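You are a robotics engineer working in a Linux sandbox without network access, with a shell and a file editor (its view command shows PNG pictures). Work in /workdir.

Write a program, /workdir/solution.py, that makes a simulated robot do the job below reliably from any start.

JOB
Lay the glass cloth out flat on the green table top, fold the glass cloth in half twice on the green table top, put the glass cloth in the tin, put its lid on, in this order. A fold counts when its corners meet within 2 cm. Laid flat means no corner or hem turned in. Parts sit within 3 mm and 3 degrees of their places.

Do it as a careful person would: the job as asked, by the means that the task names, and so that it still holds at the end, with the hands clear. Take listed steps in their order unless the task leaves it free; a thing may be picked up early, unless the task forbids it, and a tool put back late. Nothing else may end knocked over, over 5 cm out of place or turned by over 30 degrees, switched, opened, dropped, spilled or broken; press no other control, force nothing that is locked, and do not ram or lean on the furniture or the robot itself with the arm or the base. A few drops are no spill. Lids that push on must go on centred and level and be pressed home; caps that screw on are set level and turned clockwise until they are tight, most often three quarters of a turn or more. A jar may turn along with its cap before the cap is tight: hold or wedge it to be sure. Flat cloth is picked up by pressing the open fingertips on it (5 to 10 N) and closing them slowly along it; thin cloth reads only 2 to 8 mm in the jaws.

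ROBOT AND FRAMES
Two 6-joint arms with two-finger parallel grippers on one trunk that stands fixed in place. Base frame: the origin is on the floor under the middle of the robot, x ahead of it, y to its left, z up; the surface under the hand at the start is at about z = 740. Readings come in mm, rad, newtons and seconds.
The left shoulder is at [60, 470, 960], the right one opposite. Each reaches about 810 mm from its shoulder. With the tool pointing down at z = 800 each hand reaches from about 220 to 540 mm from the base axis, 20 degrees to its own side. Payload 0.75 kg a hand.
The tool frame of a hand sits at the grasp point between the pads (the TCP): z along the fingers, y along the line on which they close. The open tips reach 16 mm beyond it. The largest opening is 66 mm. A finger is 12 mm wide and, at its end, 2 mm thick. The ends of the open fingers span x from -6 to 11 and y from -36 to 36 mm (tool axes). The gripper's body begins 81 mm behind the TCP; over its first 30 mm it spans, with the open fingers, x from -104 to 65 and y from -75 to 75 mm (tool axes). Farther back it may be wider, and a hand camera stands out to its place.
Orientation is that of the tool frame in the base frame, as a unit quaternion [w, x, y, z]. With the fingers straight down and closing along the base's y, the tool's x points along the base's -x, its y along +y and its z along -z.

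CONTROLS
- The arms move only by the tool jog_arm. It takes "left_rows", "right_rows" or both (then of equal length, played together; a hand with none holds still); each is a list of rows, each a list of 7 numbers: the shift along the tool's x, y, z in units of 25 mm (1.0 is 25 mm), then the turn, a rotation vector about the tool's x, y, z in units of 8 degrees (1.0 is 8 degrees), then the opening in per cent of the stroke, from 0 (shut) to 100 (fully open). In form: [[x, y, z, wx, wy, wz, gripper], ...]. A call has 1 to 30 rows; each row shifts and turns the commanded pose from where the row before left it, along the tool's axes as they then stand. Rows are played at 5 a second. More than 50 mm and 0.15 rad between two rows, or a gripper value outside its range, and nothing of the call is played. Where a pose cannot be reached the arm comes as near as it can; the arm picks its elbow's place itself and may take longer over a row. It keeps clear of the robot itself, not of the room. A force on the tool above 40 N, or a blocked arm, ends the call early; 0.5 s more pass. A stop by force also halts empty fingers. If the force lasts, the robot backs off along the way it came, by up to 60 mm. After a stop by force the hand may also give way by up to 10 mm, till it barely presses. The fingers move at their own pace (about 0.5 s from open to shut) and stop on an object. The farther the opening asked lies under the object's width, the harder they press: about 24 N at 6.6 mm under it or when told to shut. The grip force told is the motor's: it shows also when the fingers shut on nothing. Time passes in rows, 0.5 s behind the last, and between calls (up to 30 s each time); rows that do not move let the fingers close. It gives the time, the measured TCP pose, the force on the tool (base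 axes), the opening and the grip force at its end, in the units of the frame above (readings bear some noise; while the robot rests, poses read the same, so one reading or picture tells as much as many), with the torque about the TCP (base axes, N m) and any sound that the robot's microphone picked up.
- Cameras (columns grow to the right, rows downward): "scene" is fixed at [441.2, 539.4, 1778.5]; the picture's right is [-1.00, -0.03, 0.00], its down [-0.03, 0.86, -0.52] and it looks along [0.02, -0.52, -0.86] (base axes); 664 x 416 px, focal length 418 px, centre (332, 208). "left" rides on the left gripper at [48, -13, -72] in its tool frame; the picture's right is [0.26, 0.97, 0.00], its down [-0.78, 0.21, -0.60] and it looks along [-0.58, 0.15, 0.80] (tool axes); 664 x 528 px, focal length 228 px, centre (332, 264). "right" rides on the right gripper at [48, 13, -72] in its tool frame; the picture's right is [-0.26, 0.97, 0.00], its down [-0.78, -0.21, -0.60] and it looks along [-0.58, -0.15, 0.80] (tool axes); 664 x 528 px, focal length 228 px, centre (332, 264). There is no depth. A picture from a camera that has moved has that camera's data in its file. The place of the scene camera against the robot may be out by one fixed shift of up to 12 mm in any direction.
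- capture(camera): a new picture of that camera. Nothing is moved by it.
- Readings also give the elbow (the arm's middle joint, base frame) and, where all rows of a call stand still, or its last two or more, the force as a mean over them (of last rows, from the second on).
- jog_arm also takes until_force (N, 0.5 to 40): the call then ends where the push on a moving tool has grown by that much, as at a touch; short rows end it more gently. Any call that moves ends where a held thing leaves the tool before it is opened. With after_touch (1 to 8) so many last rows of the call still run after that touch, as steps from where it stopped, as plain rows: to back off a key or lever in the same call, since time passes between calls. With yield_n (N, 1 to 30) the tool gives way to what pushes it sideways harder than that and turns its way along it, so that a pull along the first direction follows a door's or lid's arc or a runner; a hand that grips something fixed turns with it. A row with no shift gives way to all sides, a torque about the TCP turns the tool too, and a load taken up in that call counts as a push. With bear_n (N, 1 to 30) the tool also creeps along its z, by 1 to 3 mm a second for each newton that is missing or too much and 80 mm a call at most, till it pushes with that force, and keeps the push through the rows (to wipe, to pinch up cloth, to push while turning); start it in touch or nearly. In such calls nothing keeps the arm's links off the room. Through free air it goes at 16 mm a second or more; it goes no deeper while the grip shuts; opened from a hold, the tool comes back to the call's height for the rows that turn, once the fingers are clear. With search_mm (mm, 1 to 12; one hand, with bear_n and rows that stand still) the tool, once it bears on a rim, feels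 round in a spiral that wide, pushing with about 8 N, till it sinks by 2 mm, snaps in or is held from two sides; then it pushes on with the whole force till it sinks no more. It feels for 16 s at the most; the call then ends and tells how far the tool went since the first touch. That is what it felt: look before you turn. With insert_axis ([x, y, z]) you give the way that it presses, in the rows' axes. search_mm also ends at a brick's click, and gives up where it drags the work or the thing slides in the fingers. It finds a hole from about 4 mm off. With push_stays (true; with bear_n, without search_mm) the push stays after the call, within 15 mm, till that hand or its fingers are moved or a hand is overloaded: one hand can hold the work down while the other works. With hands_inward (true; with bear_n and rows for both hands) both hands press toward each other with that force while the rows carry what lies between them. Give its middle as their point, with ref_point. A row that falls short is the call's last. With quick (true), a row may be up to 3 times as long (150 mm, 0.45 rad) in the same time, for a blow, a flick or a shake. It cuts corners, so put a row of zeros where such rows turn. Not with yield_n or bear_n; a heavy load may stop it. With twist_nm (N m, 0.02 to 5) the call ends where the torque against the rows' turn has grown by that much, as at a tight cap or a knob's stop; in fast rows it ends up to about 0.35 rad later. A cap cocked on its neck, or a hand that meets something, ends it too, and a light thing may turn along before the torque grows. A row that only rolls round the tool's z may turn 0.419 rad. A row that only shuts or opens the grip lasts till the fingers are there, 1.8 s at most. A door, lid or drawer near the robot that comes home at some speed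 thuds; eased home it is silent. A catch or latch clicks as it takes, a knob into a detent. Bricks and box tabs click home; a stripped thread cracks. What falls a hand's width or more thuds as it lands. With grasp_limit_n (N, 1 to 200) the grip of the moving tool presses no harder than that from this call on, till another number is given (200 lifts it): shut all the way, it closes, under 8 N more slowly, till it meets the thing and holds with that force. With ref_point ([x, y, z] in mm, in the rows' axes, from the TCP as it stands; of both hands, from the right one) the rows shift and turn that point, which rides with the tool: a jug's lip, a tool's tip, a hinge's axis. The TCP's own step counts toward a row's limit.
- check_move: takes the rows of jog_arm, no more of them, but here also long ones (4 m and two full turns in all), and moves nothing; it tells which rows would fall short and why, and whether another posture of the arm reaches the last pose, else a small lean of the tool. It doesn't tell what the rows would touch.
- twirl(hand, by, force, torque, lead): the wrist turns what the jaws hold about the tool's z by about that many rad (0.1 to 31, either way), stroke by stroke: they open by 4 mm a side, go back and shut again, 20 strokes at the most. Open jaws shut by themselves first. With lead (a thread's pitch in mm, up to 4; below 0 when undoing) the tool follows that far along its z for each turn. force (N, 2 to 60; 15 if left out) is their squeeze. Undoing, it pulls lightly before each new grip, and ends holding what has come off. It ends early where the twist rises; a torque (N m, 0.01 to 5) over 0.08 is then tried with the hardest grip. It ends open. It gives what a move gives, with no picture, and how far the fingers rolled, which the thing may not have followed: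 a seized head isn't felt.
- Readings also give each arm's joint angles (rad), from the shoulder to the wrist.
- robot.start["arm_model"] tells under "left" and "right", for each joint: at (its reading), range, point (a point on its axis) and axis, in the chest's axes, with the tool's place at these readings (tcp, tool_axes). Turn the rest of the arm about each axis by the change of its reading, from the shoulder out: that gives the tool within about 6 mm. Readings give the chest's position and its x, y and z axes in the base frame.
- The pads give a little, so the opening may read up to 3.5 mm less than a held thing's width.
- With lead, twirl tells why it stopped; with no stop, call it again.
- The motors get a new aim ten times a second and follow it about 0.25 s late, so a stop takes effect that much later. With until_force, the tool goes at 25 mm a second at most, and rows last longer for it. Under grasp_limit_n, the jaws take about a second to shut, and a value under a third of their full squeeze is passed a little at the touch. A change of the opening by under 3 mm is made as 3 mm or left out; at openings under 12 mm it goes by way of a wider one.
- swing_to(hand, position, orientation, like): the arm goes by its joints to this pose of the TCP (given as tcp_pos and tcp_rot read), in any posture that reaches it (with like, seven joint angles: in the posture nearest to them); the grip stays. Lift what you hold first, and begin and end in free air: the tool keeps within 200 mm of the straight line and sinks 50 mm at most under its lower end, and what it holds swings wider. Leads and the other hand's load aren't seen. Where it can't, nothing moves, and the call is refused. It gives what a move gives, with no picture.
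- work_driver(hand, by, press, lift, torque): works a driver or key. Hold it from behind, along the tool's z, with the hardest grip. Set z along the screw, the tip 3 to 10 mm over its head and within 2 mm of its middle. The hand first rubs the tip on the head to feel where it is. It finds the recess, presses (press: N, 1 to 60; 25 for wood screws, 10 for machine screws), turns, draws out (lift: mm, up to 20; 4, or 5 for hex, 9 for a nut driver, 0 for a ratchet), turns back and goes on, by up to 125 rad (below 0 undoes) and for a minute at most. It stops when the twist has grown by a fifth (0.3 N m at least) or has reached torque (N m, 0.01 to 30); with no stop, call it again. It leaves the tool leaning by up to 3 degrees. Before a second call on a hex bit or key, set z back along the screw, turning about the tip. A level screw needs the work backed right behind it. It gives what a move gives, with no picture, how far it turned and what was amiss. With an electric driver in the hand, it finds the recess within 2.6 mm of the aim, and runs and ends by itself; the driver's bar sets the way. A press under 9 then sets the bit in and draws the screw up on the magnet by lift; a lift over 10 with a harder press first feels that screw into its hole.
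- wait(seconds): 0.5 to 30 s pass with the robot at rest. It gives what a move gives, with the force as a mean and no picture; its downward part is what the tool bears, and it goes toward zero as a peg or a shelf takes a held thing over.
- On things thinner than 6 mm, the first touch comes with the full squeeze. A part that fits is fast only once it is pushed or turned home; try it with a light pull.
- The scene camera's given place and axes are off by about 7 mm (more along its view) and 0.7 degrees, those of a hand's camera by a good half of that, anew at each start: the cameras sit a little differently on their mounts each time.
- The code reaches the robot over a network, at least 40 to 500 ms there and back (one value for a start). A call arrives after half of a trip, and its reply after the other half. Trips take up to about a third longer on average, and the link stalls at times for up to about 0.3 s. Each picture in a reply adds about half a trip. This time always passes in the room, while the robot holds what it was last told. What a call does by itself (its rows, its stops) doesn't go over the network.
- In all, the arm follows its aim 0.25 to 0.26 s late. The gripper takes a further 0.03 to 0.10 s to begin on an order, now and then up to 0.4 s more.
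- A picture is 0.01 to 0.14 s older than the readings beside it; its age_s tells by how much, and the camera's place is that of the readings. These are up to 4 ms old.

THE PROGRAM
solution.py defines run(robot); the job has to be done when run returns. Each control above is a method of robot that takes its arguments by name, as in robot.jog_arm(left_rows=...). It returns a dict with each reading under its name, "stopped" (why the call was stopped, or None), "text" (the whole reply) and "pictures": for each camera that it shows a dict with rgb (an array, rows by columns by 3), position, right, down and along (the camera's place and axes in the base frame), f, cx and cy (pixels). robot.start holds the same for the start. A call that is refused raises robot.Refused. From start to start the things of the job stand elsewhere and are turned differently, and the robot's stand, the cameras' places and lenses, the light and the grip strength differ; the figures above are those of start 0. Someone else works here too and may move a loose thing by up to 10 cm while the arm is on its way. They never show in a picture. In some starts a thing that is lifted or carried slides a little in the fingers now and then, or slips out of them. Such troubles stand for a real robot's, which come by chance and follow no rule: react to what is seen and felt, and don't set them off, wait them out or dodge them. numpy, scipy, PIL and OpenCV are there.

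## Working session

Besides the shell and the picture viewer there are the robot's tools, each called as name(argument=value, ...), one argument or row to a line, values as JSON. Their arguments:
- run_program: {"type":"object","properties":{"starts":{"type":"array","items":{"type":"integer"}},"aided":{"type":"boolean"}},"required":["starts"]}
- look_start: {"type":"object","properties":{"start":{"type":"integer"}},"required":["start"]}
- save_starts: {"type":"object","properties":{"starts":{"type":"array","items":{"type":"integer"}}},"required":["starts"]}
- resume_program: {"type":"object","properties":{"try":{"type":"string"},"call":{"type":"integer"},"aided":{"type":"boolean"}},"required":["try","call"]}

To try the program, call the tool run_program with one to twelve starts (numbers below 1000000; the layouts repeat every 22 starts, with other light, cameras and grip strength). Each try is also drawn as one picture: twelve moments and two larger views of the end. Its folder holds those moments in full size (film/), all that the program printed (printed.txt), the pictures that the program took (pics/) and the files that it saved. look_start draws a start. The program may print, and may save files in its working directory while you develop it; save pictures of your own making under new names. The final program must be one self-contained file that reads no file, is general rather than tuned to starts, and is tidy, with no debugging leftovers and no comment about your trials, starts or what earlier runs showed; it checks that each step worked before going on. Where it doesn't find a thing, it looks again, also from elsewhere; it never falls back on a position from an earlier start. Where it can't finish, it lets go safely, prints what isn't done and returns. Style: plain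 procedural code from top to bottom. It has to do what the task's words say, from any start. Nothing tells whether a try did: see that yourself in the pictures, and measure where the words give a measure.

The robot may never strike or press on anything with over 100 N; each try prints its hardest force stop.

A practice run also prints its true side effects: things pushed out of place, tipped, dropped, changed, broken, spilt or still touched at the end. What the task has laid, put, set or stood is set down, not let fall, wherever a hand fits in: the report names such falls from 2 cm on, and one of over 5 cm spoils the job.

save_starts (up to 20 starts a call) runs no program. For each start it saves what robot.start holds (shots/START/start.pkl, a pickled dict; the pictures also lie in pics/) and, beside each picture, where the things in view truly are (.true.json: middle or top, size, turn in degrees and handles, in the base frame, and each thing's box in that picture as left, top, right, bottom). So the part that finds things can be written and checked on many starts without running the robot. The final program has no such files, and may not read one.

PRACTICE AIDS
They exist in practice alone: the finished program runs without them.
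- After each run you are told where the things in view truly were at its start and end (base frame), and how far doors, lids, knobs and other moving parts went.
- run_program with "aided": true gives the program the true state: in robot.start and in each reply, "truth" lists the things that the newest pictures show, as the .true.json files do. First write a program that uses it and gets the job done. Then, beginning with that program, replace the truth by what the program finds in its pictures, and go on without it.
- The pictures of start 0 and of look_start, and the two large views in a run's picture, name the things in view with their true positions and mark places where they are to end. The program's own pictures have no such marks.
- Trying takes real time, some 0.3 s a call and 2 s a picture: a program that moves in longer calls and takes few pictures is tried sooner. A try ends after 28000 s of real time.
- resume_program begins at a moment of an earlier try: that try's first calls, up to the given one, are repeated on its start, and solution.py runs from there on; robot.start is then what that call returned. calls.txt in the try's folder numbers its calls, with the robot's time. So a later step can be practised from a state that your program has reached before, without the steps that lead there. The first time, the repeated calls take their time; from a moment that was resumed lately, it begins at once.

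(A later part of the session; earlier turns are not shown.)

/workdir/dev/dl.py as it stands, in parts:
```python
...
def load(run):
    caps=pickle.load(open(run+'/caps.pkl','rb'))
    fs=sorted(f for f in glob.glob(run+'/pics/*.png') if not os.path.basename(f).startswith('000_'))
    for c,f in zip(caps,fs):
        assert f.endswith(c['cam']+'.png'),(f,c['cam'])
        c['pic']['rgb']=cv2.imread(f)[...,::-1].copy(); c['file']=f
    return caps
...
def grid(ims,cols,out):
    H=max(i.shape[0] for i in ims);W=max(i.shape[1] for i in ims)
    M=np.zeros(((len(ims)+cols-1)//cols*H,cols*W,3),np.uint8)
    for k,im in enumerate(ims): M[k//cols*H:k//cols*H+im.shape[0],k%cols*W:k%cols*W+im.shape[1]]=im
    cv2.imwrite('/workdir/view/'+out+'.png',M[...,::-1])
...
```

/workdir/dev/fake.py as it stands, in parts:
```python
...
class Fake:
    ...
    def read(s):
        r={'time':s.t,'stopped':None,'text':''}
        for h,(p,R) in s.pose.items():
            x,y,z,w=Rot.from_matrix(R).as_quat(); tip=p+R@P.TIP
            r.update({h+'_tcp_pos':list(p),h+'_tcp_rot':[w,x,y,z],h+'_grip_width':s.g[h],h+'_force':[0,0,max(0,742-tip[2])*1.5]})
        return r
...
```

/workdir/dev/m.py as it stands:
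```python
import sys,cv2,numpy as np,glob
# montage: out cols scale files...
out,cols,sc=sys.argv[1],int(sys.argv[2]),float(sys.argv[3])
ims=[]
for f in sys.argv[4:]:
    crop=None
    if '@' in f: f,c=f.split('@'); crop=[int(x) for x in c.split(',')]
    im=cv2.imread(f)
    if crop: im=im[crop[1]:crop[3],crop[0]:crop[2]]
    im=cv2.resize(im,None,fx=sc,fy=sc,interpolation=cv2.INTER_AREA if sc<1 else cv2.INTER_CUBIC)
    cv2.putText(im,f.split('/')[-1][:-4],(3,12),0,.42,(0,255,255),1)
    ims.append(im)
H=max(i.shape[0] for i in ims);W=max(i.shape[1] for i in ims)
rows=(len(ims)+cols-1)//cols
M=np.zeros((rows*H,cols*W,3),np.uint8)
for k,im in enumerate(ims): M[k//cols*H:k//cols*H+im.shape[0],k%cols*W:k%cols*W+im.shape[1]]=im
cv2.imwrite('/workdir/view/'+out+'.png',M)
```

```bash
cd /workdir; cat > dev/lg.sh <<'E'
#!/bin/bash
# lg.sh run starts... : compact log
r=$1; shift
for s in "$@"; do echo "== $s"; grep -E "${G:-ROUND|EMPTY|SLIP|LOST|UNFIN|FOLD|pull|TRUE (hang|fold)|corner .*\(\)$}" runs/${r}_start$s/log.txt | cut -c1-${W:-130}; done
E
chmod +x dev/lg.sh; dev/lg.sh 012 0 1 2 3 4 5 7 9 13 16 18 20
```

```text
== 0
 26.0 ROUND 0 area 0.24 a hem is short or bent, a hem is short or bent, a hem is short or bent, a hem is short or bent
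 26.0 pull right [392.3 -132.1] [334.8 -32.5]
 49.6 ROUND 1 area 0.30 5 corners show
 82.9 TRUE hang open 0.11 top 1153.0 ((667 86 1100) (666 -238 1146) (694 -228 832) (683 114 862))
 95.8 ROUND 2 area 1.03 1 corners show
 95.8 pull right [234.3 -223.8] [268.0 -235.3]
102.7 corner right [234.3 -223.8] ()
106.9 ROUND 3 area 1.03 2 corners show
106.9 pull right [235.0 -225.4] [268.0 -187.2]
113.8 corner right [235.0 -225.4] ()
118.0 ROUND 4 area 1.03 1 corners show
118.0 pull right [235.3 -226.1] [268.0 -218.9]
124.8 corner right [235.3 -226.1] ()
124.8 UNFINISHED the cloth does not come to lie flat
== 1
 27.7 ROUND 0 area 0.23 a hem is short or bent, a corner is blunt, a hem is short or bent, a corner is blunt, a hem is short or be
 27.7 pull left [368.0 29.4] [310.5 129.0]
 43.4 EMPTY (left)
 64.5 ROUND 1 area 0.34 a hem is short or bent, a hem is short or bent, a corner is blunt, a hem is short or bent, a corner is blu
 96.8 TRUE hang open 0.11 top 1148.0 ((688 125 1126) (709 -149 1126) (676 -202 840) (698 112 776))
111.5 ROUND 2 area 0.94 a hem is short or bent, a hem is short or bent, a hem is short or bent, a corner is blunt
133.0 LOST left stopped in row 3 (left hand): the held thing left the tool; the commanded pose is now the measured one [532.8 145.
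133.0 LOST right stopped in row 3 (left hand): the held thing left the tool; the commanded pose is now the measured one [566.4 -12
148.6 TRUE hang open 0.16 top 1136.0 ((573 -103 741) (725 -248 818) (700 -206 1136) (724 -301 826))
166.0 ROUND 3 area 0.35 5 corners show
171.0 corner left [215.1 73.0] ()
171.0 corner right [222.5 -40.5] ()
175.4 ROUND 4 area 0.35 a hem is short or bent, a hem is short or bent, a hem is short or bent, a corner is blunt, a hem is short 
180.1 corner left [215.2 76.4] ()
180.1 UNFINISHED the cloth does not come to lie flat
== 2
 29.5 ROUND 0 area 0.30 a hem is short or bent, a corner is blunt, a hem is short or bent, a corner is blunt, a hem is short or be
 29.5 pull right [363.9 -28.6] [306.4 -128.2]
 62.3 ROUND 1 area 0.51 5 corners show
 93.0 TRUE hang open 0.10 top 1148.0 ((686 125 796) (700 -57 773) (716 -140 1035) (699 101 1123))
108.7 ROUND 2 area 0.75 a hem is short or bent, a corner is blunt, a hem is short or bent, a corner is blunt, a hem is short or be
113.1 corner right [592.5 -66.7] ()
116.8 ROUND 3 area 0.75 a hem is short or bent, a corner is blunt, a hem is short or bent, a hem is short or bent
138.4 EMPTY (left)
149.8 EMPTY (left)
175.2 TRUE hang open 0.09 top 1139.0 ((693 107 1113) (728 -141 1075) (703 -138 767) (702 140 820))
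190.3 ROUND 4 area 0.88 5 corners show
213.0 LOST left stopped in row 3 (right hand): the held thing left the tool; the commanded pose is now the measured one [543.1 65.
213.0 LOST right stopped in row 3 (right hand): the held thing left the tool; the commanded pose is now the measured one [526.1 -2
213.0 SLIPPED
216.7 TRUE hang open 0.15 top 1146.0 ((707 89 826) (613 122 744) (716 144 843) (702 133 1132))
228.5 UNFINISHED the cloth does not come to lie flat
== 3
 24.1 ROUND 0 area 0.24 6 corners show
 24.1 pull left [371.4 -32.9] [313.9 66.7]
 42.1 EMPTY (left)
 65.5 ROUND 1 area 0.35 6 corners show
 65.5 pull left [293.5 66.8] [273.5 180.0]
 84.5 EMPTY (left)
107.6 ROUND 2 area 0.36 6 corners show
137.3 TRUE hang open 0.09 top 1142.0 ((687 161 1128) (701 -157 1124) (714 -124 789) (721 217 849))
151.0 ROUND 3 area 1.03 3 corners show
155.0 corner left [211.5 201.6] ()
158.7 ROUND 4 area 1.01 5 corners show
162.1 corner left [384.8 205.4] ()
162.1 corner right [220.5 151.6] ()
162.1 UNFINISHED the cloth does not come to lie flat
== 4
 40.4 ROUND 0 area 0.28 a hem is short or bent, a hem is short or bent, a hem is short or bent, a hem is short or bent
 40.4 pull left [385.9 4.9] [328.4 104.5]
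 80.0 ROUND 1 area 0.40 a hem is short or bent, a hem is short or bent, a corner is blunt, a hem is short or bent, a hem is short 
 92.5 LOST left None [313.5 110.0 812.3] [303.6 107.6 761.8] time: 92.5
 92.5 LOST right None [326.3 -67.2 808.1] [332.0 -68.8 764.8] time: 92.5
 93.7 LOST left None [312.9 109.8 811.2] [295.9 110.2 761.8] time: 93.7
 93.7 LOST right None [326.5 -66.0 808.2] [337.6 -68.8 764.8] time: 93.7
127.8 TRUE hang open 0.11 top 1138.0 ((694 152 1130) (702 -164 1112) (667 -144 818) (689 182 853))
150.7 ROUND 2 area 0.93 3 corners show
190.0 TRUE hang open 0.13 top 1127.0 ((737 166 800) (685 -167 782) (704 -154 1127) (697 166 1108))
208.8 ROUND 3 area 0.93 3 corners show
243.1 TRUE hang open 0.08 top 1128.0 ((686 160 1121) (695 -159 1128) (674 -180 779) (698 163 795))
262.2 ROUND 4 area 0.90 a hem is short or bent, a hem is short or bent, a corner is blunt, a hem is short or bent
295.8 TRUE hang open 0.12 top 1137.0 ((664 155 784) (673 -191 807) (699 -164 1115) (684 165 1109))
309.1 UNFINISHED the cloth does not come to lie flat
== 5
 26.4 ROUND 0 area 0.26 5 corners show
 26.4 pull right [477.3 -14.0] [419.8 -113.5]
 55.9 ROUND 1 area 0.41 5 corners show
 82.6 TRUE hang open 0.18 top 1164.0 ((679 178 1088) (693 -134 1096) (742 -41 800) (686 197 903))
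 96.0 ROUND 2 area 0.95 a hem is short or bent, a hem is short or bent, a corner is blunt, a hem is short or bent, a hem is short 
112.8 EMPTY (right)
137.0 TRUE hang open 0.10 top 1124.0 ((717 216 783) (690 185 1123) (696 -106 1109) (706 -111 793))
154.8 ROUND 3 area 1.03 6 corners show
171.9 EMPTY (left)
181.0 EMPTY (left)
202.8 TRUE hang open 0.09 top 1138.0 ((709 185 1134) (692 174 788) (701 -143 795) (718 -111 1112))
216.3 ROUND 4 area 0.94 a hem is short or bent, a hem is short or bent, a hem is short or bent
236.3 SLIPPED
238.2 TRUE hang open 0.18 top 1129.0 ((761 158 819) (696 184 1105) (735 249 821) (701 90 748))
247.3 UNFINISHED the cloth does not come to lie flat
== 7
 17.7 ROUND 0 area 0.26 5 corners show
 17.7 pull right [409.7 -24.4] [352.2 -124.0]
 36.5 EMPTY (right)
 53.0 EMPTY (right)
 80.3 ROUND 1 area 0.56 3 corners show
111.2 TRUE hang open 0.13 top 1153.0 ((690 -119 1096) (655 -137 849) (681 181 829) (690 172 1132))
129.8 ROUND 2 area 1.01 a hem is short or bent, a hem is short or bent, a corner is blunt, a hem is short or bent, a corner is blu
148.2 EMPTY (left)
149.5 corner left [243.2 192.9] ()
177.7 TRUE hang open 0.09 top 1152.0 ((685 -119 1111) (681 -114 833) (717 221 849) (688 169 1091))
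198.3 ROUND 3 area 1.01 5 corners show
216.7 EMPTY (left)
244.0 TRUE hang open 0.08 top 1155.0 ((695 -116 790) (697 -115 1128) (712 184 1123) (695 218 834))
260.8 ROUND 4 area 0.96 2 corners show
260.8 pull right [229.5 -147.7] [287.0 -48.1]
290.9 UNFINISHED the cloth does not come to lie flat
== 9
 31.4 ROUND 0 area 0.23 5 corners show
 31.4 pull right [362.1 -130.1] [304.6 -30.5]
 58.4 EMPTY (right)
 70.9 EMPTY (right)
 97.3 ROUND 1 area 0.23 5 corners show
 97.3 pull right [370.0 -133.9] [312.5 -34.3]
128.9 ROUND 2 area 0.33 6 corners show
152.0 EMPTY (left)
166.8 LOST left stopped in row 2 (right hand): the held thing left the tool; the commanded pose is now the measured one [312.6 -52
166.8 LOST right stopped in row 2 (right hand): the held thing left the tool; the commanded pose is now the measured one [365.5 -2
166.8 SLIPPED
171.2 TRUE hang open 0.10 top 1135.0 ((592 -26 1135) (589 -13 827) (609 -97 741) (543 -6 804))
193.4 ROUND 3 area 0.30 a hem is short or bent, a corner is blunt, a hem is short or bent, a hem is short or bent, a corner is blu
228.0 TRUE hang open 0.11 top 1142.0 ((644 -252 1085) (682 -228 831) (655 88 877) (652 36 1090))
244.7 ROUND 4 area 0.88 2 corners show
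276.8 TRUE hang open 0.09 top 1141.0 ((672 -263 789) (689 -245 1141) (684 89 1124) (705 78 779))
288.5 UNFINISHED the cloth does not come to lie flat
== 13
 24.5 ROUND 0 area 0.22 a hem is short or bent, a hem is short or bent, a hem is short or bent, a hem is short or bent, a corner i
 24.5 pull left [323.6 -34.8] [303.6 78.5]
 52.7 ROUND 1 area 0.27 a hem is short or bent, a hem is short or bent, a hem is short or bent, a hem is short or bent
 61.1 LOST left None [293.2 97.6 817.9] [299.6 102.3 762.1] time: 61.1
 61.1 LOST right None [309.1 -55.6 821.9] [303.0 -53.4 767.7] time: 61.1
 61.9 LOST left None [295.0 99.1 816.3] [307.5 103.5 762.1] time: 61.9
 61.9 LOST right None [308.7 -55.3 821.8] [290.2 -49.3 767.7] time: 61.9
 76.3 LOST left stopped in row 13 (right hand): the force on the tool passed its limit at 40 N (the readings are from after the st
 76.3 LOST right stopped in row 13 (right hand): the force on the tool passed its limit at 40 N (the readings are from after the s
 76.3 SLIPPED
 80.0 TRUE hang open 0.10 top 1160.0 ((611 60 1128) (629 61 819) (540 -18 743) (672 108 882))
 96.5 ROUND 2 area 0.29 6 corners show
100.0 corner right [211.5 -66.3] ()
103.2 ROUND 3 area 0.29 5 corners show
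106.7 corner right [211.4 -62.9] ()
109.9 ROUND 4 area 0.29 5 corners show
113.6 corner right [211.5 -63.0] ()
113.6 UNFINISHED the cloth does not come to lie flat
== 16
 37.2 ROUND 0 area 0.25 3 corners show
 37.2 pull left [422.0 159.0] [313.9 198.4]
 76.7 ROUND 1 area 0.31 5 corners show
120.0 TRUE hang open 0.09 top 1148.0 ((638 288 1103) (629 -13 1128) (633 -9 830) (628 328 835))
138.1 ROUND 2 area 0.99 3 corners show
138.1 pull left [506.5 394.1] [534.9 256.7]
160.6 EMPTY (left)
185.7 ROUND 3 area 0.83 3 corners show
185.7 pull left [220.0 163.9] [268.0 50.6]
193.7 corner left [220.0 163.9] ()
198.2 ROUND 4 area 0.83 a hem is short or bent, a hem is short or bent, a hem is short or bent, a hem is short or bent
198.2 pull left [220.8 162.2] [268.0 48.8]
206.3 corner left [220.8 162.2] ()
206.3 UNFINISHED the cloth does not come to lie flat
== 18
 25.8 ROUND 0 area 0.20 5 corners show
 25.8 pull right [424.1 -121.1] [366.6 -21.5]
 42.9 EMPTY (right)
 69.2 ROUND 1 area 0.24 a hem is short or bent, a hem is short or bent, a hem is short or bent, a hem is short or bent
105.3 TRUE hang open 0.17 top 1150.0 ((657 69 1117) (670 -239 1130) (677 -236 834) (694 99 860))
119.6 ROUND 2 area 0.96 3 corners show
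136.1 EMPTY (right)
149.5 EMPTY (right)
172.8 TRUE hang open 0.09 top 1158.0 ((661 59 796) (667 -282 826) (681 -238 1128) (665 57 1125))
185.9 ROUND 3 area 0.97 5 corners show
208.0 TRUE hang open 0.14 top 1150.0 ((660 67 1122) (651 -255 1138) (674 -259 800) (678 61 807))
220.8 ROUND 4 area 0.89 a hem is short or bent, a hem is short or bent, a hem is short or bent
237.6 EMPTY (right)
251.0 EMPTY (right)
273.4 TRUE hang open 0.08 top 1157.0 ((645 72 827) (674 -270 836) (669 -240 1113) (684 44 1139))
283.8 UNFINISHED the cloth does not come to lie flat
== 20
 35.2 ROUND 0 area 0.24 5 corners show
 35.2 pull left [389.0 14.4] [369.1 127.7]
 43.0 corner left [389.0 14.4] ()
 46.4 ROUND 1 area 0.25 6 corners show
 46.4 pull left [387.7 13.5] [367.7 126.8]
 54.0 corner left [387.7 13.5] ()
 57.5 ROUND 2 area 0.25 6 corners show
 57.5 pull left [385.3 9.3] [365.3 122.6]
 65.0 corner left [385.3 9.3] ()
 68.5 ROUND 3 area 0.24 6 corners show
 68.5 pull left [388.8 13.4] [368.8 126.7]
 76.2 corner left [388.8 13.4] ()
 79.6 ROUND 4 area 0.24 6 corners show
 79.6 pull left [384.7 8.9] [364.7 122.2]
 87.2 corner left [384.7 8.9] ()
 87.2 UNFINISHED the cloth does not come to lie flat
```

```bash
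cd /workdir && python3 dev/m.py a 6 0.8 $(for s in 0 3 4 7; do ls runs/012_start$s/d*survey.png runs/012_start$s/d*last.png | head -6; done); python3 dev/m.py b 8 0.6 $(for s in 0 3 4 7 9 18 5 1; do ls runs/012_start$s/d*rel?.png ; done)
```

```text
(no output)
```

View /workdir/view/a.png

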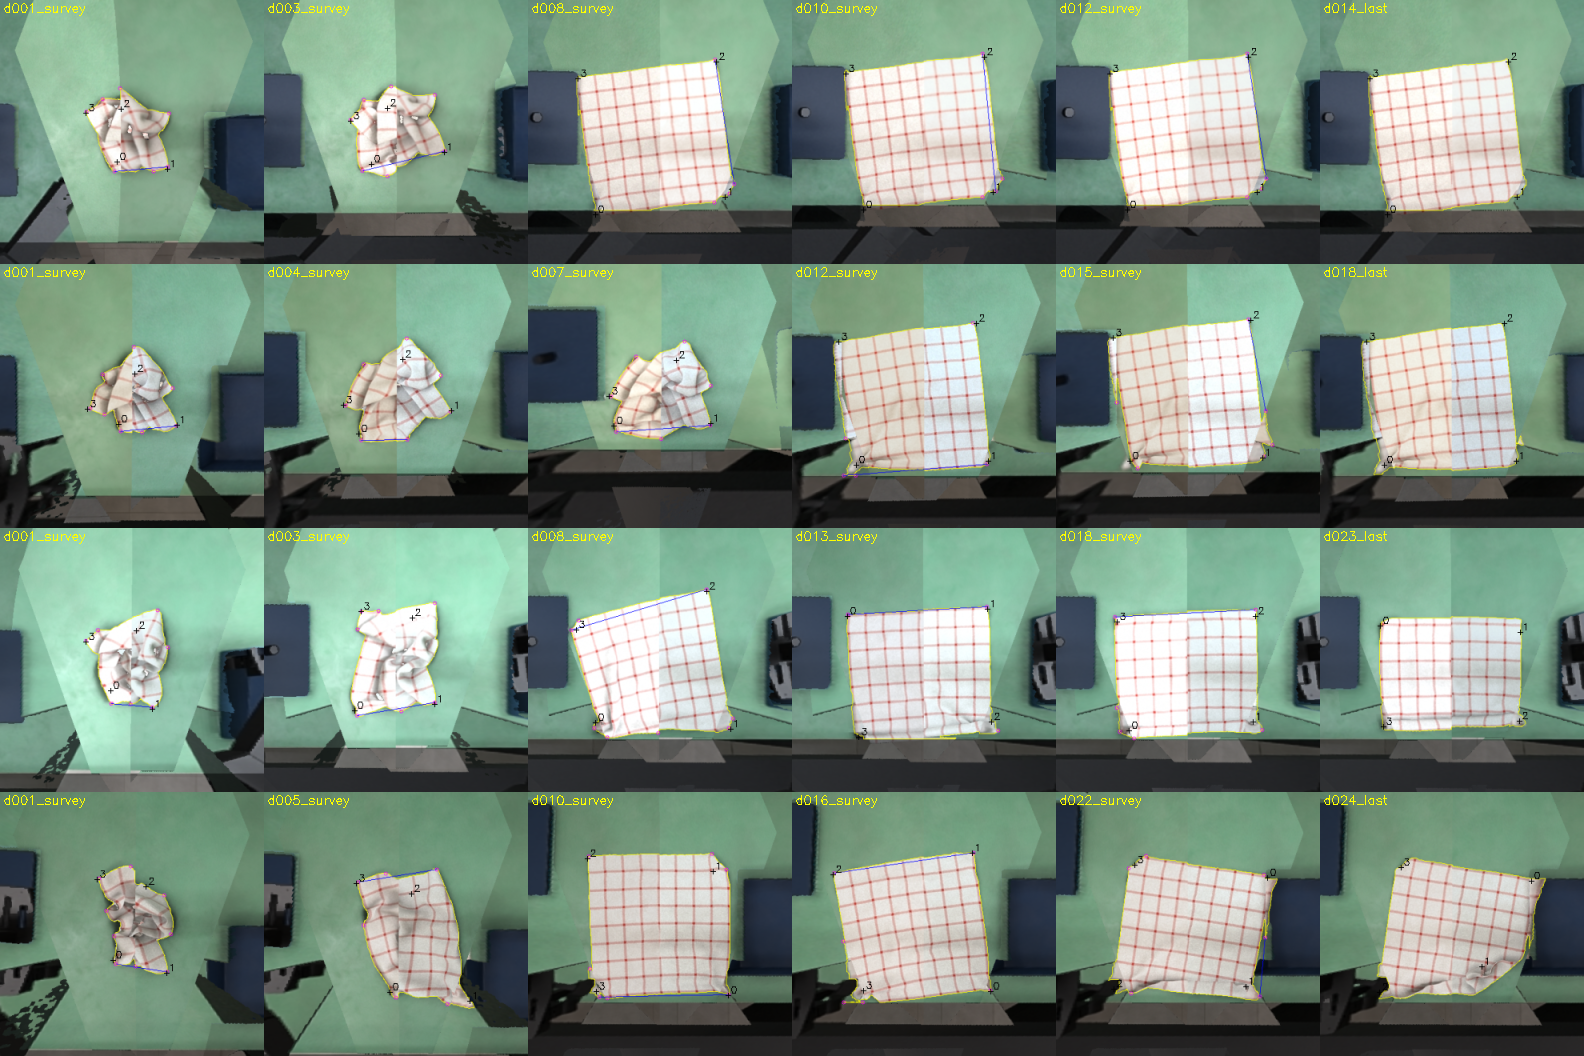

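View /workdir/view/b.png

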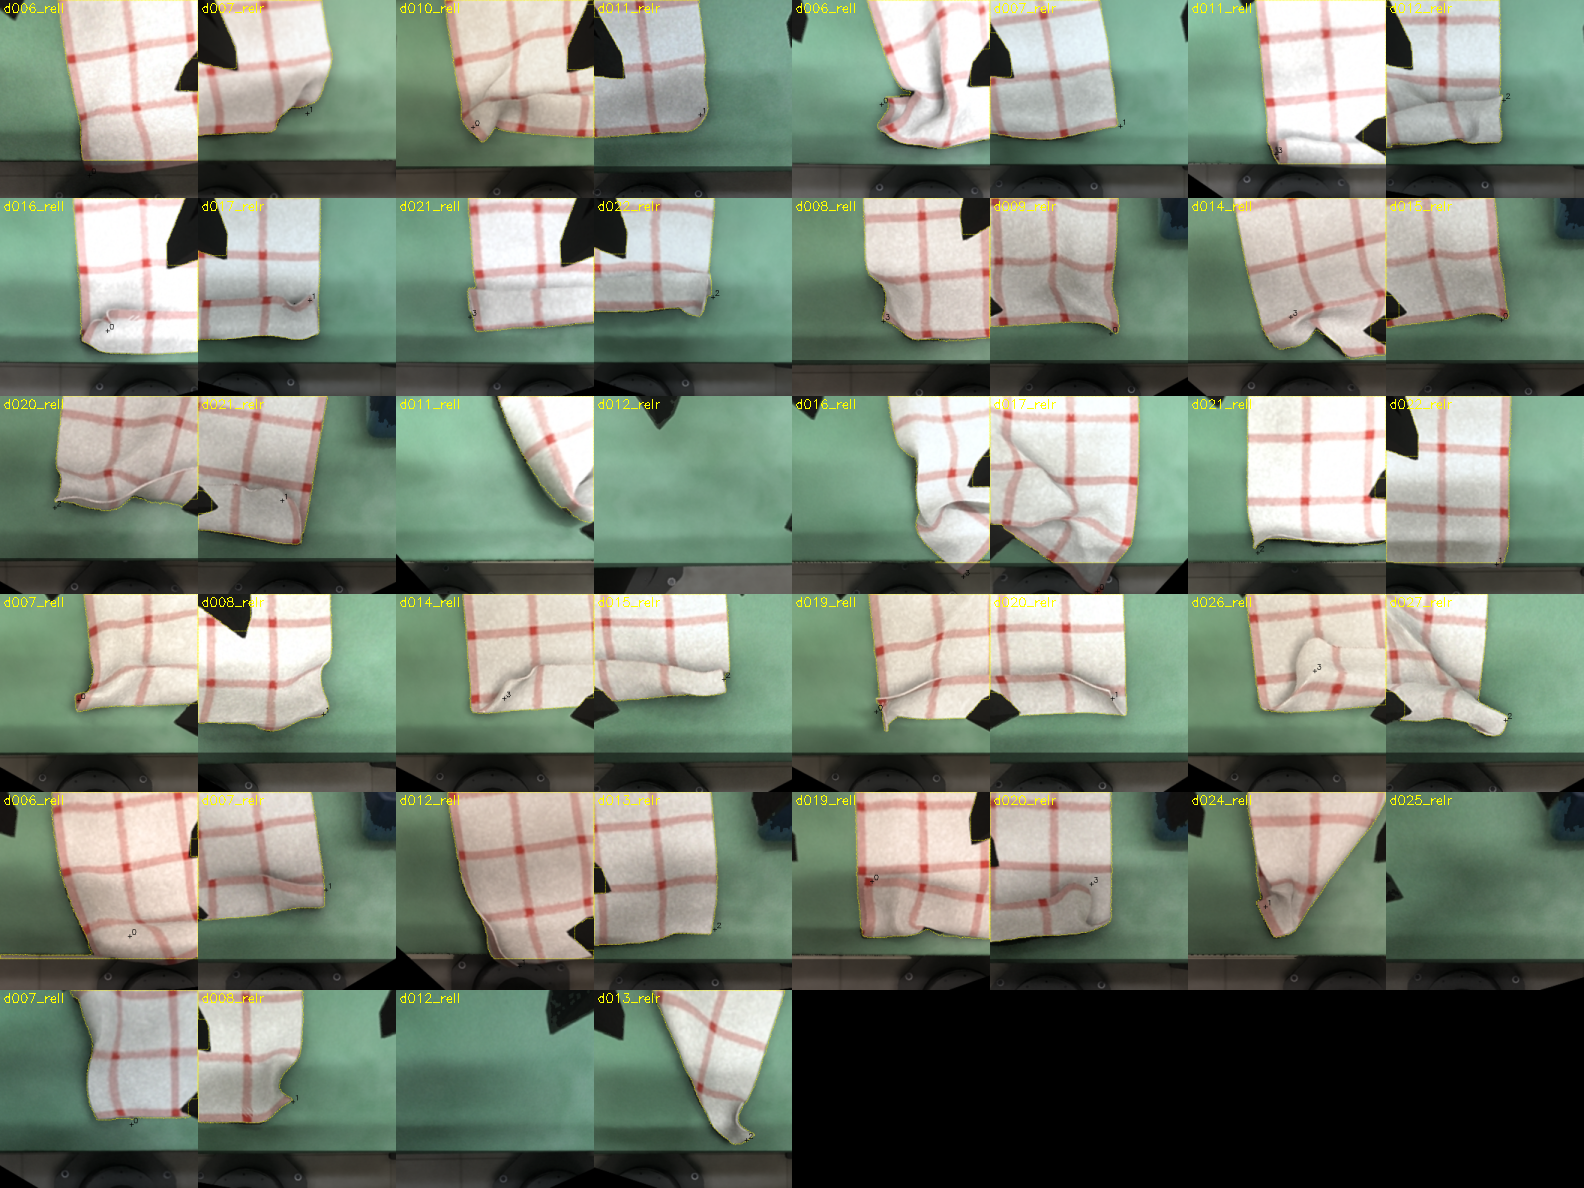

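```bash
cd /workdir && cat > dev/pin.py <<'E'
import sys,re,glob
for run in sys.argv[1:]:
    L=open(run+'/log.txt').read().split('\n'); print('==',run,[l[6:] for l in L if 'along=' in l][:1])
    for i,l in enumerate(L):
        if ' landing ' in l:
            j=i+1; pr=[]
            while j<len(L) and not re.search(r' g [0-3]\.?\d* w',L[j]) or (j<len(L) and ' . ' in L[j] and not pr): 
                if ' pressed ' in L[j]: pr.append(L[j])
                j+=1
            hs=re.findall(r'(left|right)=\[(.*?)\]',l)
            k=max(n for n in range(i,j) if ' pressed ' in L[n])
            for n,(h,land) in enumerate(hs):
                after=[x for x in L[k:k+8] if '  . '+h[0] in x]
                m=re.search(r'\. . \[(.*?)\].*(hd \S+ tl \S+).* g (\S+)',after[0]); g2=re.search(r' g (\S+)',after[1]).group(1)
                p=re.search(h+r'=\((.*?\] \S+)\)',L[k]).group(1)
                print(l[:6],h[0],'at',[round(float(v)) for v in m.group(1).split()],m.group(2),'land',[round(float(v)) for v in land.split()],'press',p,'n',len(pr),'g',m.group(3),g2,'EMPTY' if float(g2)<.35 else '')
E
python3 dev/pin.py runs/012_start{4,7,9,18,5,3}
```

```text
== runs/012_start4 ['along=13 across=8 opening=30 turn=0']
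 53.8  l at [412, -3, 746] hd -70 tl 6 land [1, -1, 14] press [3.3 -4.0 5.6] 11.0 n 1 g 3.8 2.80 
 93.7  l at [311, 107, 744] hd 126 tl -4 land [7, -3, 59] press [2.72 0.74 4.3] 15.0 n 1 g 3.8 3.5 
 93.7  r at [339, -60, 741] hd -17 tl -0 land [-5, 2, 52] press [8.1 4.9 1.45] 12.7 n 1 g 2.40 2.40 
162.7  l at [488, 200, 744] hd -141 tl -0 land [-2, 1, 7] press [3.5 -2.58 4.2] 18.5 n 1 g 4.2 3.5 
162.7  r at [584, -96, 743] hd 13 tl 22 land [1, 1, 5] press [9.0 6.2 2.22] 10.7 n 1 g 2.40 2.40 
220.9  l at [520, 168, 745] hd 2 tl 1 land [-3, 1, 5] press [5.1 -4.2 3.7] 17.0 n 1 g 2.10 2.10 
220.9  r at [536, -141, 741] hd 2 tl 5 land [-1, 0, 10] press [2.15 1.96 0.34] 10.7 n 1 g 2.10 2.10 
274.2  l at [516, 161, 745] hd 4 tl 1 land [-3, 1, 6] press [5.4 -4.4 4.7] 16.7 n 1 g 2.40 2.10 
274.2  r at [529, -151, 741] hd -0 tl 1 land [0, 0, 10] press [1.97 2.30 0.38] 9.9 n 1 g 2.40 2.40 
== runs/012_start7 ['along=12 across=12 opening=32 turn=45']
 29.9  r at [422, -10, 742] hd 51 tl 5 land [0, -1, 12] press [2.02 1.55 1.99] 8.1 n 1 g 0.00 0.00 EMPTY
 42.4  r at [422, -12, 742] hd 51 tl 5 land [-2, 0, 14] press [0.39 2.34 2.30] 7.8 n 1 g 0.00 0.00 EMPTY
 58.8  r at [426, -8, 742] hd 51 tl 5 land [3, 2, 15] press [4.5 3.7 2.30] 8.0 n 1 g 7.3 2.30 
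 91.1  l at [644, 122, 746] hd -57 tl 34 land [2, 0, 9] press [10.2 -5.3 6.1] 9.8 n 1 g 2.00 2.00 
 91.1  r at [376, 58, 744] hd 0 tl 21 land [-1, 3, 14] press [1.82 5.6 4.0] 8.9 n 1 g 2.30 2.30 
141.2  l at [255, 174, 743] hd -56 tl 1 land [2, -4, 14] press [2.23 -3.6 2.89] 9.5 n 1 g 0.00 0.00 EMPTY
141.2  r at [247, -131, 742] hd 41 tl 1 land [0, 1, 14] press [0.28 1.00 1.87] 6.0 n 1 g 2.30 2.30 
154.1  l at [256, 168, 743] hd -56 tl 1 land [2, -3, 14] press [2.23 -3.3 2.70] 8.9 n 1 g 4.3 2.00 
208.3  l at [529, 242, 743] hd -36 tl 1 land [1, 2, 13] press [2.23 0.06 2.30] 11.0 n 1 g 0.00 0.00 EMPTY
208.3  r at [583, -73, 744] hd 49 tl 26 land [1, -1, 11] press [6.6 4.0 3.8] 8.4 n 1 g 1.70 1.70 
222.5  l at [539, 228, 743] hd -37 tl 1 land [1, -1, 10] press [5.3 -3.6 2.94] 10.4 n 1 g 2.00 2.00 
273.3  r at [241, -109, 743] hd 35 tl 2 land [0, 3, 14] press [0.05 3.9 2.87] 8.7 n 1 g 3.6 2.00 
== runs/012_start9 ['along=10 across=7 opening=24 turn=0']
 47.4  r at [377, -126, 744] hd -65 tl -0 land [1, 2, 11] press [2.72 2.64 3.7] 14.5 n 1 g 6.0 0.00 EMPTY
 64.2  r at [397, -117, 744] hd -65 tl 0 land [1, 2, 10] press [4.6 5.4 3.6] 15.8 n 1 g 0.00 0.00 EMPTY
 76.6  r at [404, -119, 744] hd -65 tl -0 land [1, 1, 13] press [4.3 2.63 4.1] 14.2 n 1 g 7.4 0.00 EMPTY
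111.4  r at [383, -125, 743] hd -52 tl 0 land [-1, -1, 11] press [1.95 1.54 2.51] 12.2 n 1 g 3.1 2.90 
140.0  l at [321, -42, 745] hd -168 tl -1 land [-1, -2, 16] press [-0.56 -2.78 4.3] 9.1 n 1 g 6.0 0.00 EMPTY
140.0  r at [370, -215, 743] hd -12 tl 1 land [0, 1, 12] press [1.91 3.2 3.1] 14.9 n 1 g 1.90 1.70 
157.7  l at [320, -60, 745] hd -168 tl -0 land [1, -3, 13] press [1.99 -5.9 4.9] 9.8 n 1 g 2.40 2.40 
203.6  l at [482, 73, 745] hd -41 tl 6 land [1, 0, 16] press [1.62 -1.58 5.4] 8.7 n 1 g 6.2 2.90 
203.6  r at [257, 35, 745] hd 95 tl 1 land [0, 1, 9] press [1.92 5.2 4.7] 11.6 n 1 g 1.90 1.90 
255.4  l at [526, 63, 745] hd 9 tl 17 land [1, -1, 10] press [7.1 -5.9 4.7] 9.1 n 1 g 1.70 1.70 
255.4  r at [524, -262, 742] hd 0 tl 1 land [2, -2, 15] press [2.46 -1.58 1.78] 6.3 n 1 g 1.90 1.90 
== runs/012_start18 ['along=12 across=12 opening=32 turn=45']
 38.6  r at [442, -114, 742] hd -49 tl 1 land [1, 1, 12] press [2.83 2.25 2.35] 10.9 n 1 g 0.00 0.00 EMPTY
 47.4  r at [421, -132, 742] hd -50 tl 0 land [0, 2, 14] press [0.89 2.80 2.03] 8.8 n 1 g 3.8 2.20 
 79.4  l at [374, -21, 743] hd -62 tl 21 land [3, 0, 14] press [2.87 -0.86 2.66] 12.8 n 1 g 2.20 2.20 
 79.4  r at [336, -143, 743] hd -62 tl -12 land [0, 1, 14] press [1.05 1.93 3.2] 10.0 n 1 g 5.0 1.90 
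126.5  l at [553, 57, 746] hd -39 tl 22 land [0, -1, 13] press [6.1 -5.9 5.5] 9.3 n 1 g 3.4 2.90 
126.5  r at [561, -263, 740] hd 46 tl 1 land [1, -1, 15] press [1.37 -0.77 0.35] 4.0 n 1 g 0.00 0.00 EMPTY
140.6  r at [570, -248, 740] hd 46 tl 1 land [0, 0, 12] press [2.76 1.43 0.35] 6.5 n 1 g 0.00 0.00 EMPTY
154.1  r at [570, -242, 740] hd 46 tl 1 land [-1, 1, 16] press [-0.03 -0.04 0.43] 5.3 n 1 g 3.0 1.90 
192.6  l at [560, 68, 745] hd -42 tl 18 land [-1, -1, 11] press [6.6 -6.8 4.9] 9.2 n 1 g 1.80 1.80 
192.6  r at [563, -245, 740] hd 48 tl 1 land [2, -1, 15] press [2.73 -0.51 0.42] 5.0 n 1 g 1.90 1.90 
227.7  l at [515, 61, 746] hd -37 tl 10 land [-1, -1, 12] press [4.5 -6.3 4.7] 8.5 n 1 g 2.70 2.60 
227.7  r at [541, -254, 741] hd 50 tl 1 land [0, 0, 17] press [0.95 0.39 0.70] 5.0 n 1 g 4.2 0.00 EMPTY
242.1  r at [542, -248, 742] hd 50 tl 1 land [1, 0, 16] press [1.22 0.50 0.89] 6.6 n 1 g 0.00 0.00 EMPTY
255.6  r at [545, -236, 741] hd 50 tl 1 land [1, 0, 17] press [1.73 0.61 0.58] 4.4 n 1 g 3.8 3.5 
== runs/012_start5 ['along=18 across=9 opening=30 turn=0']
 36.3  r at [423, -121, 742] hd 128 tl -12 land [2, 0, 11] press [0.32 0.08 1.25] 7.5 n 2 g 2.80 2.10 
 63.5  l at [458, 83, 744] hd -16 tl 1 land [2, 0, 14] press [3.1 -2.52 3.7] 10.8 n 1 g 7.4 7.4 
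 63.5  r at [423, -121, 742] hd 128 tl -12 land [0, 0, 15] press [0.32 0.08 1.25] 7.5 n 1 g 2.80 2.10 
103.5  l at [287, -141, 746] hd -49 tl 26 land [-1, 0, 11] press [2.16 -8.7 5.9] 9.5 n 1 g 2.80 2.30 
103.5  r at [556, -85, 742] hd 71 tl 17 land [1, 1, 10] press [6.2 5.5 1.43] 9.0 n 1 g 0.00 0.00 EMPTY
117.3  r at [552, -92, 741] hd 71 tl 17 land [3, 1, 13] press [5.7 2.67 1.18] 9.2 n 1 g 3.2 2.30 
162.6  l at [546, 227, 744] hd 9 tl 0 land [0, -1, 13] press [1.99 -1.66 4.2] 10.6 n 1 g 0.00 0.00 EMPTY
162.6  r at [573, -81, 742] hd 6 tl 21 land [0, 2, 11] press [4.8 4.9 1.76] 8.5 n 1 g 1.60 1.60 
176.3  l at [556, 206, 744] hd 9 tl 1 land [4, 0, 13] press [6.2 -1.27 4.3] 12.1 n 1 g 0.00 0.00 EMPTY
185.4  l at [555, 194, 744] hd 9 tl 1 land [0, 1, 11] press [4.5 -1.63 4.4] 12.5 n 1 g 3.0 3.0 
223.9  l at [529, 190, 744] hd -7 tl 1 land [0, 1, 14] press [1.70 -0.22 4.0] 10.3 n 1 g 1.60 1.60 
223.9  r at [533, -114, 740] hd 32 tl 5 land [2, 2, 14] press [2.75 2.25 -0.18] 8.2 n 1 g 1.60 1.40 
== runs/012_start3 ['along=10 across=7 opening=24 turn=0']
 33.1  l at [388, -37, 744] hd -91 tl 9 land [1, -2, 14] press [2.80 -4.6 3.8] 8.8 n 1 g 0.00 0.00 EMPTY
 46.6  l at [375, -30, 743] hd -91 tl 9 land [0, -1, 16] press [1.56 -2.55 3.3] 8.0 n 1 g 2.30 2.30 
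 75.0  l at [308, 65, 742] hd -88 tl 1 land [1, -1, 17] press [1.69 -1.29 2.04] 5.5 n 1 g 7.8 0.00 EMPTY
 89.0  l at [302, 64, 742] hd -89 tl 1 land [0, -1, 16] press [0.69 -1.30 1.93] 6.8 n 1 g 3.2 2.90 
115.4  l at [263, 174, 743] hd 0 tl 0 land [1, -1, 15] press [0.76 -1.37 2.42] 5.5 n 1 g 2.30 2.00 
115.4  r at [278, -46, 746] hd 13 tl 2 land [-1, 1, 13] press [1.01 3.4 5.2] 14.1 n 1 g 7.8 6.1 
```

```bash
cd /workdir && cat > dev/pp.py <<'E'
import sys; sys.path.insert(0,'/workdir/dev')
import dl,cv2,numpy as np,re
ims=[]
for a in sys.argv[2:]:
    run,s,*ts=a.split(':'); caps=dl.load('/workdir/runs/%s_start%s'%(run,s))
    for t in ts:
        h='left' if t[-1]=='l' else 'right'; t=float(t[:-1])
        cs=[c for c in caps if c['cam']==h and c['read']['time']>t][:2]
        for c in cs:
            x=345 if h=='right' else 319
            im=cv2.resize(c['pic']['rgb'][165:285,x-70:x+70],None,fx=1.9,fy=1.9,interpolation=cv2.INTER_CUBIC)
            cv2.putText(im,'%s %.0f%s g%.1f'%(s,t,h[0],c['read'][h+'_grip_width']),(2,12),0,.45,(0,0,255),1); ims.append(im)
dl.grid(ims,6,sys.argv[1])
E
python3 dev/pp.py a 012:5:162.6l:176.3l:185.4l:162.6r:223.9l:223.9r 012:18:126.5r:140.6r:154.1r:192.6r:227.7r:192.6l 012:4:220.9l:220.9r 012:7:141.2l
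```

```text
(no output)
```

View /workdir/view/a.png

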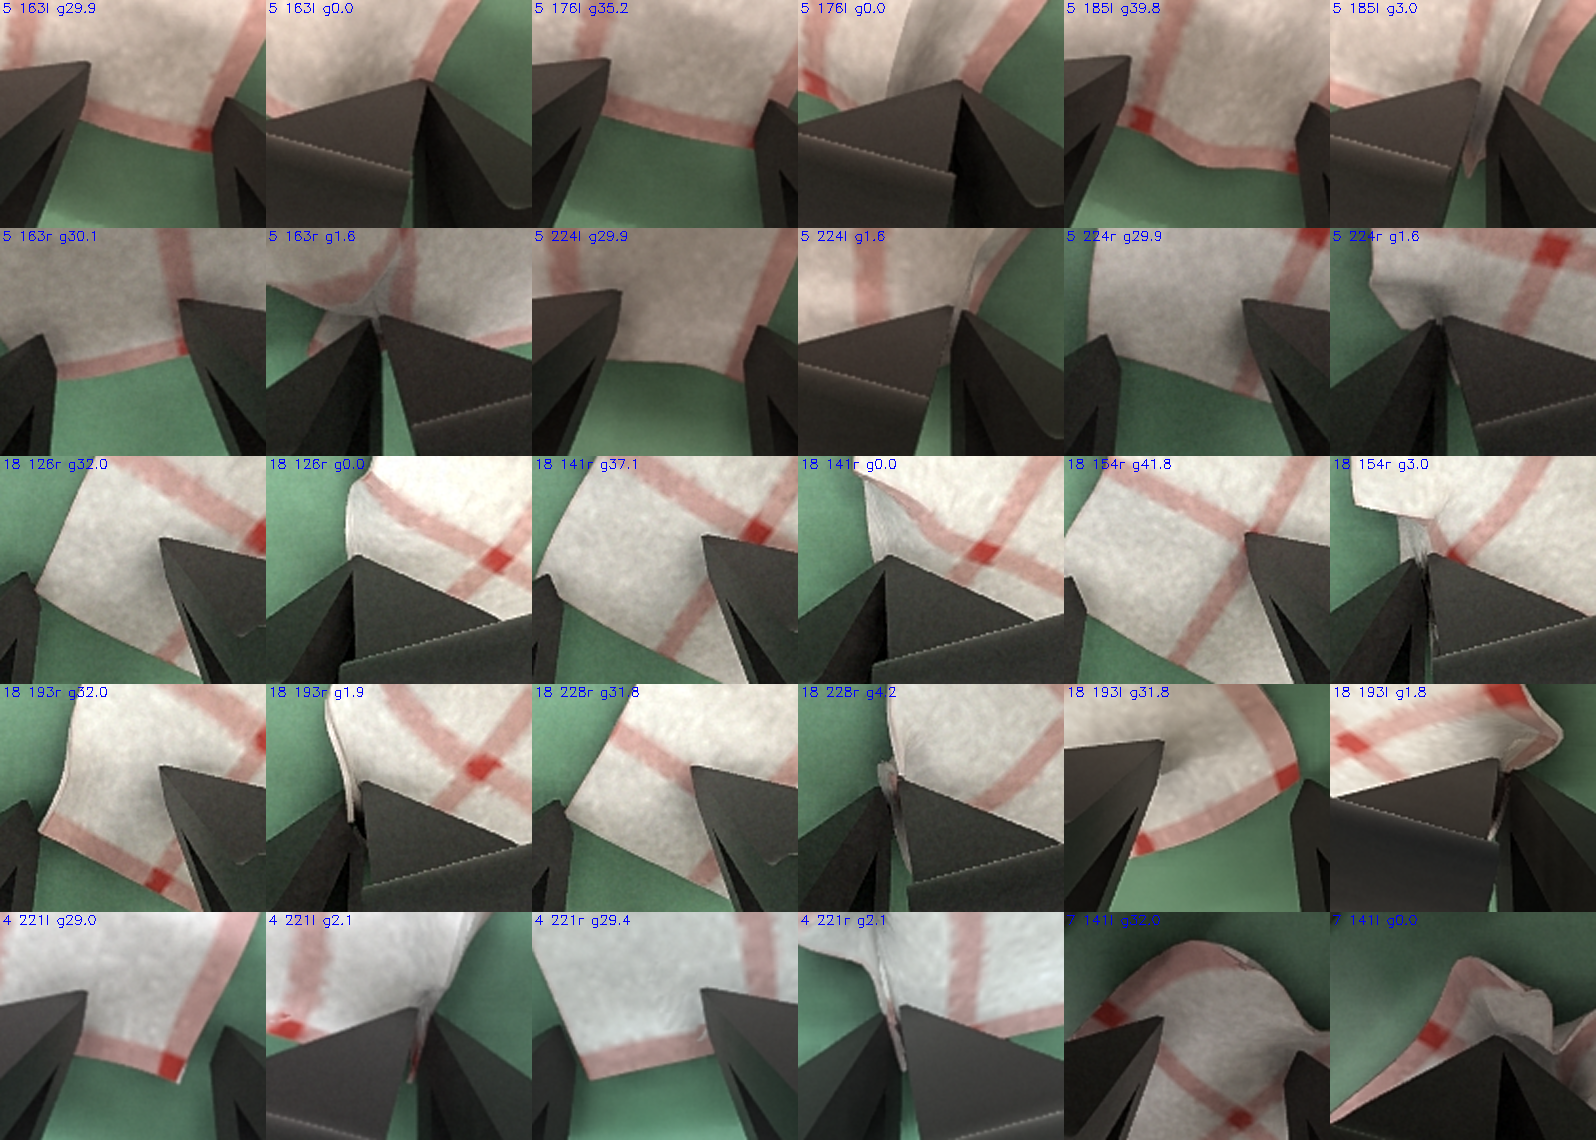

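```bash
cd /workdir && grep -A22 '^ 8[5-9].*corner left' runs/012_start4/log.txt | cut -c1-170 | head -12; grep -E '^ *(9[0-9]|10[0-3])\.' runs/012_start4/log.txt | grep '  \. ' | cut -c1-150; grep -E '^ *(5[6-9]|6[0-9]|7[0-7])\.' runs/012_start13/log.txt | grep '  \. '| cut -c1-150;  grep -iE "short|clear|itself" runs/012_start4/calls.txt runs/012_start13/calls.txt runs/008_start3/log.txt| head -8 | cut -c1-300; tail -3 runs/012_start4/calls.txt | cut -c1-200
```

```text
 87.5 corner left [292.4 112.6] place=[298.1 118.3] inward=-33.6 index=357 angles=[105.6 89.4 80.9]
 87.5 corner right [324.7 -82.7] place=[321.1 -80.3] inward=45.5 index=515 angles=[104.9 91.1 84.0]
 92.5 LOST left None [313.5 110.0 812.3] [303.6 107.6 761.8] time: 92.5
left_tcp_pos: [313.5, 110.0, 812.3]
left_tcp_rot: [0.017, 0.873, -0.486, 0.011]
left_force: [-0.2, 0.6, 0.5]
left_ft_torque: [-0.01, -0.06, -0.07]
left_grip_width: 29.7
left_grip_force: 0.0
left_joint angles: [0.948, 0.499, 0.0, 1.728, 0.028, 0.881, 3.054]
left_elbow: [174.0, 311.0, 1195.
 92.5 LOST right None [326.3 -67.2 808.1] [332.0 -68.8 764.8] time: 92.5
 92.5   . l [316.3 104.5 800.0] lag [0.00 0.00 0.00] hd 124 tl -2 F [-0.20 0.60 0.50] g 29.7 w201
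 92.5   . r [323.4 -67.2 791.6] lag [0.00 0.00 0.00] hd -15 tl -0 F [-3.0 -4.5 0.50] g 30.1 w201
 93.7   . l [315.7 104.2 798.9] lag [0.00 0.00 0.00] hd 125 tl -2 F [-0.20 -1.00 1.50] g 29.7 w203
 93.7   . r [323.6 -65.7 791.8] lag [0.00 0.00 0.00] hd -17 tl -1 F [-2.00 -2.90 1.10] g 30.1 w203
 96.6   . l [311.3 107.9 744.3] lag [10.5 -1.88 11.3] hd 126 tl -4 F [-1.40 2.20 16.4] g 29.7 w212
 96.6   . r [337.1 -62.3 741.4] lag [2.46 5.0 9.9] hd -18 tl -1 F [-3.4 -5.7 13.5] g 29.7 w212
 58.0   . l [288.9 84.6 822.5] lag [3.3 -2.55 7.5] hd -14 tl 9 F [1.50 -0.60 1.40] g 65.9 w134
 58.0   . r [318.2 -58.2 816.2] lag [7.0 -0.27 1.18] hd 164 tl 11 F [-0.20 -0.10 2.80] g 65.9 w134
 61.1   . l [290.3 89.3 802.9] lag [0.00 0.00 0.00] hd 9 tl -1 F [-2.50 2.90 1.10] g 29.9 w142
 61.1   . r [309.5 -56.8 801.6] lag [0.00 0.00 0.00] hd -134 tl 7 F [-3.3 -4.2 2.00] g 30.1 w142
 61.9   . l [292.0 90.5 801.4] lag [0.00 0.00 0.00] hd 12 tl -2 F [-2.30 2.80 1.30] g 29.9 w144
 61.9   . r [309.1 -56.5 801.5] lag [0.00 0.00 0.00] hd -134 tl 7 F [-2.70 -4.3 0.90] g 30.1 w144
 64.7   . l [303.2 90.3 743.6] lag [-2.93 -1.48 11.1] hd 13 tl -3 F [-10.3 11.7 23.8] g 32.3 w153
 64.7   . r [290.6 -44.1 743.7] lag [6.6 4.7 11.9] hd -133 tl 6 F [0.20 -1.60 14.2] g 30.1 w153
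 71.0   . l [310.2 84.2 743.8] lag [4.1 -7.6 11.3] hd 13 tl -2 F [-3.5 3.2 16.0] g 2.20 w210
 71.0   . r [290.6 -42.9 742.5] lag [6.6 5.8 10.7] hd -134 tl 5 F [1.90 -0.10 10.8] g 1.80 w210
 72.6   . l [306.2 90.5 744.4] lag [0.09 -1.30 -7.6] hd 12 tl -3 F [3.0 -4.4 -1.60] g 2.20 w228
 72.6   . r [283.1 -48.4 743.4] lag [-0.86 0.38 -8.6] hd -134 tl 8 F [3.0 4.8 -1.40] g 1.30 w228
 76.3   . l [388.8 99.6 847.8] lag [0.00 0.00 0.00] hd 18 tl 7 F [4.3 -4.1 -1.60] g 2.20 w258
 76.3   . r [304.8 -39.1 879.5] lag [0.00 0.00 0.00] hd 162 tl 51 F [2.40 1.40 -0.20] g 0.00 w258
runs/008_start3/log.txt: 20.8 CHECK 220 left hand would fall short: row 1 (row 1: the arm would meet the robot's body; short by 16.0 mm and 0.017 rad; no clear posture reaches the last pose from here; it does with the tool turned by [0.0, 0.262, 0.0] rad about the base axes)
runs/008_start3/log.txt: 20.8 CHECK 200 left hand would fall short: row 1 (row 1: the arm would meet the robot's body; short by 39.0 mm and 0.035 rad; no clear posture reaches the last pose from here)
185 314.9 s capture
186 315.7 s capture
187 316.4 s capture
```

```bash
cd /workdir && python3 dev/m.py a 6 0.8 runs/012_start20/d00[1-4]*.png runs/012_start2/d00[89]*.png runs/012_start2/d01[0-2]*.png runs/012_start16/d00[1-9]*.png runs/012_start1/d00[1-9]*.png runs/012_start1/d01[0-1]*.png; grep -E "corner|options" runs/012_start20/log.txt | head -4 | cut -c1-200
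```

```text
 35.2 ROUND 0 area 0.24 5 corners show
 35.2 options ((-71.4 [389.0 14.4] [368.6 -104.0]) (-42.0 [376.9 -37.4] [368.6 -104.0]) (-10.2 [368.6 -104.0] [475.5 -139.4]))
 43.0 corner left [389.0 14.4] ()
 46.4 ROUND 1 area 0.25 6 corners show
```

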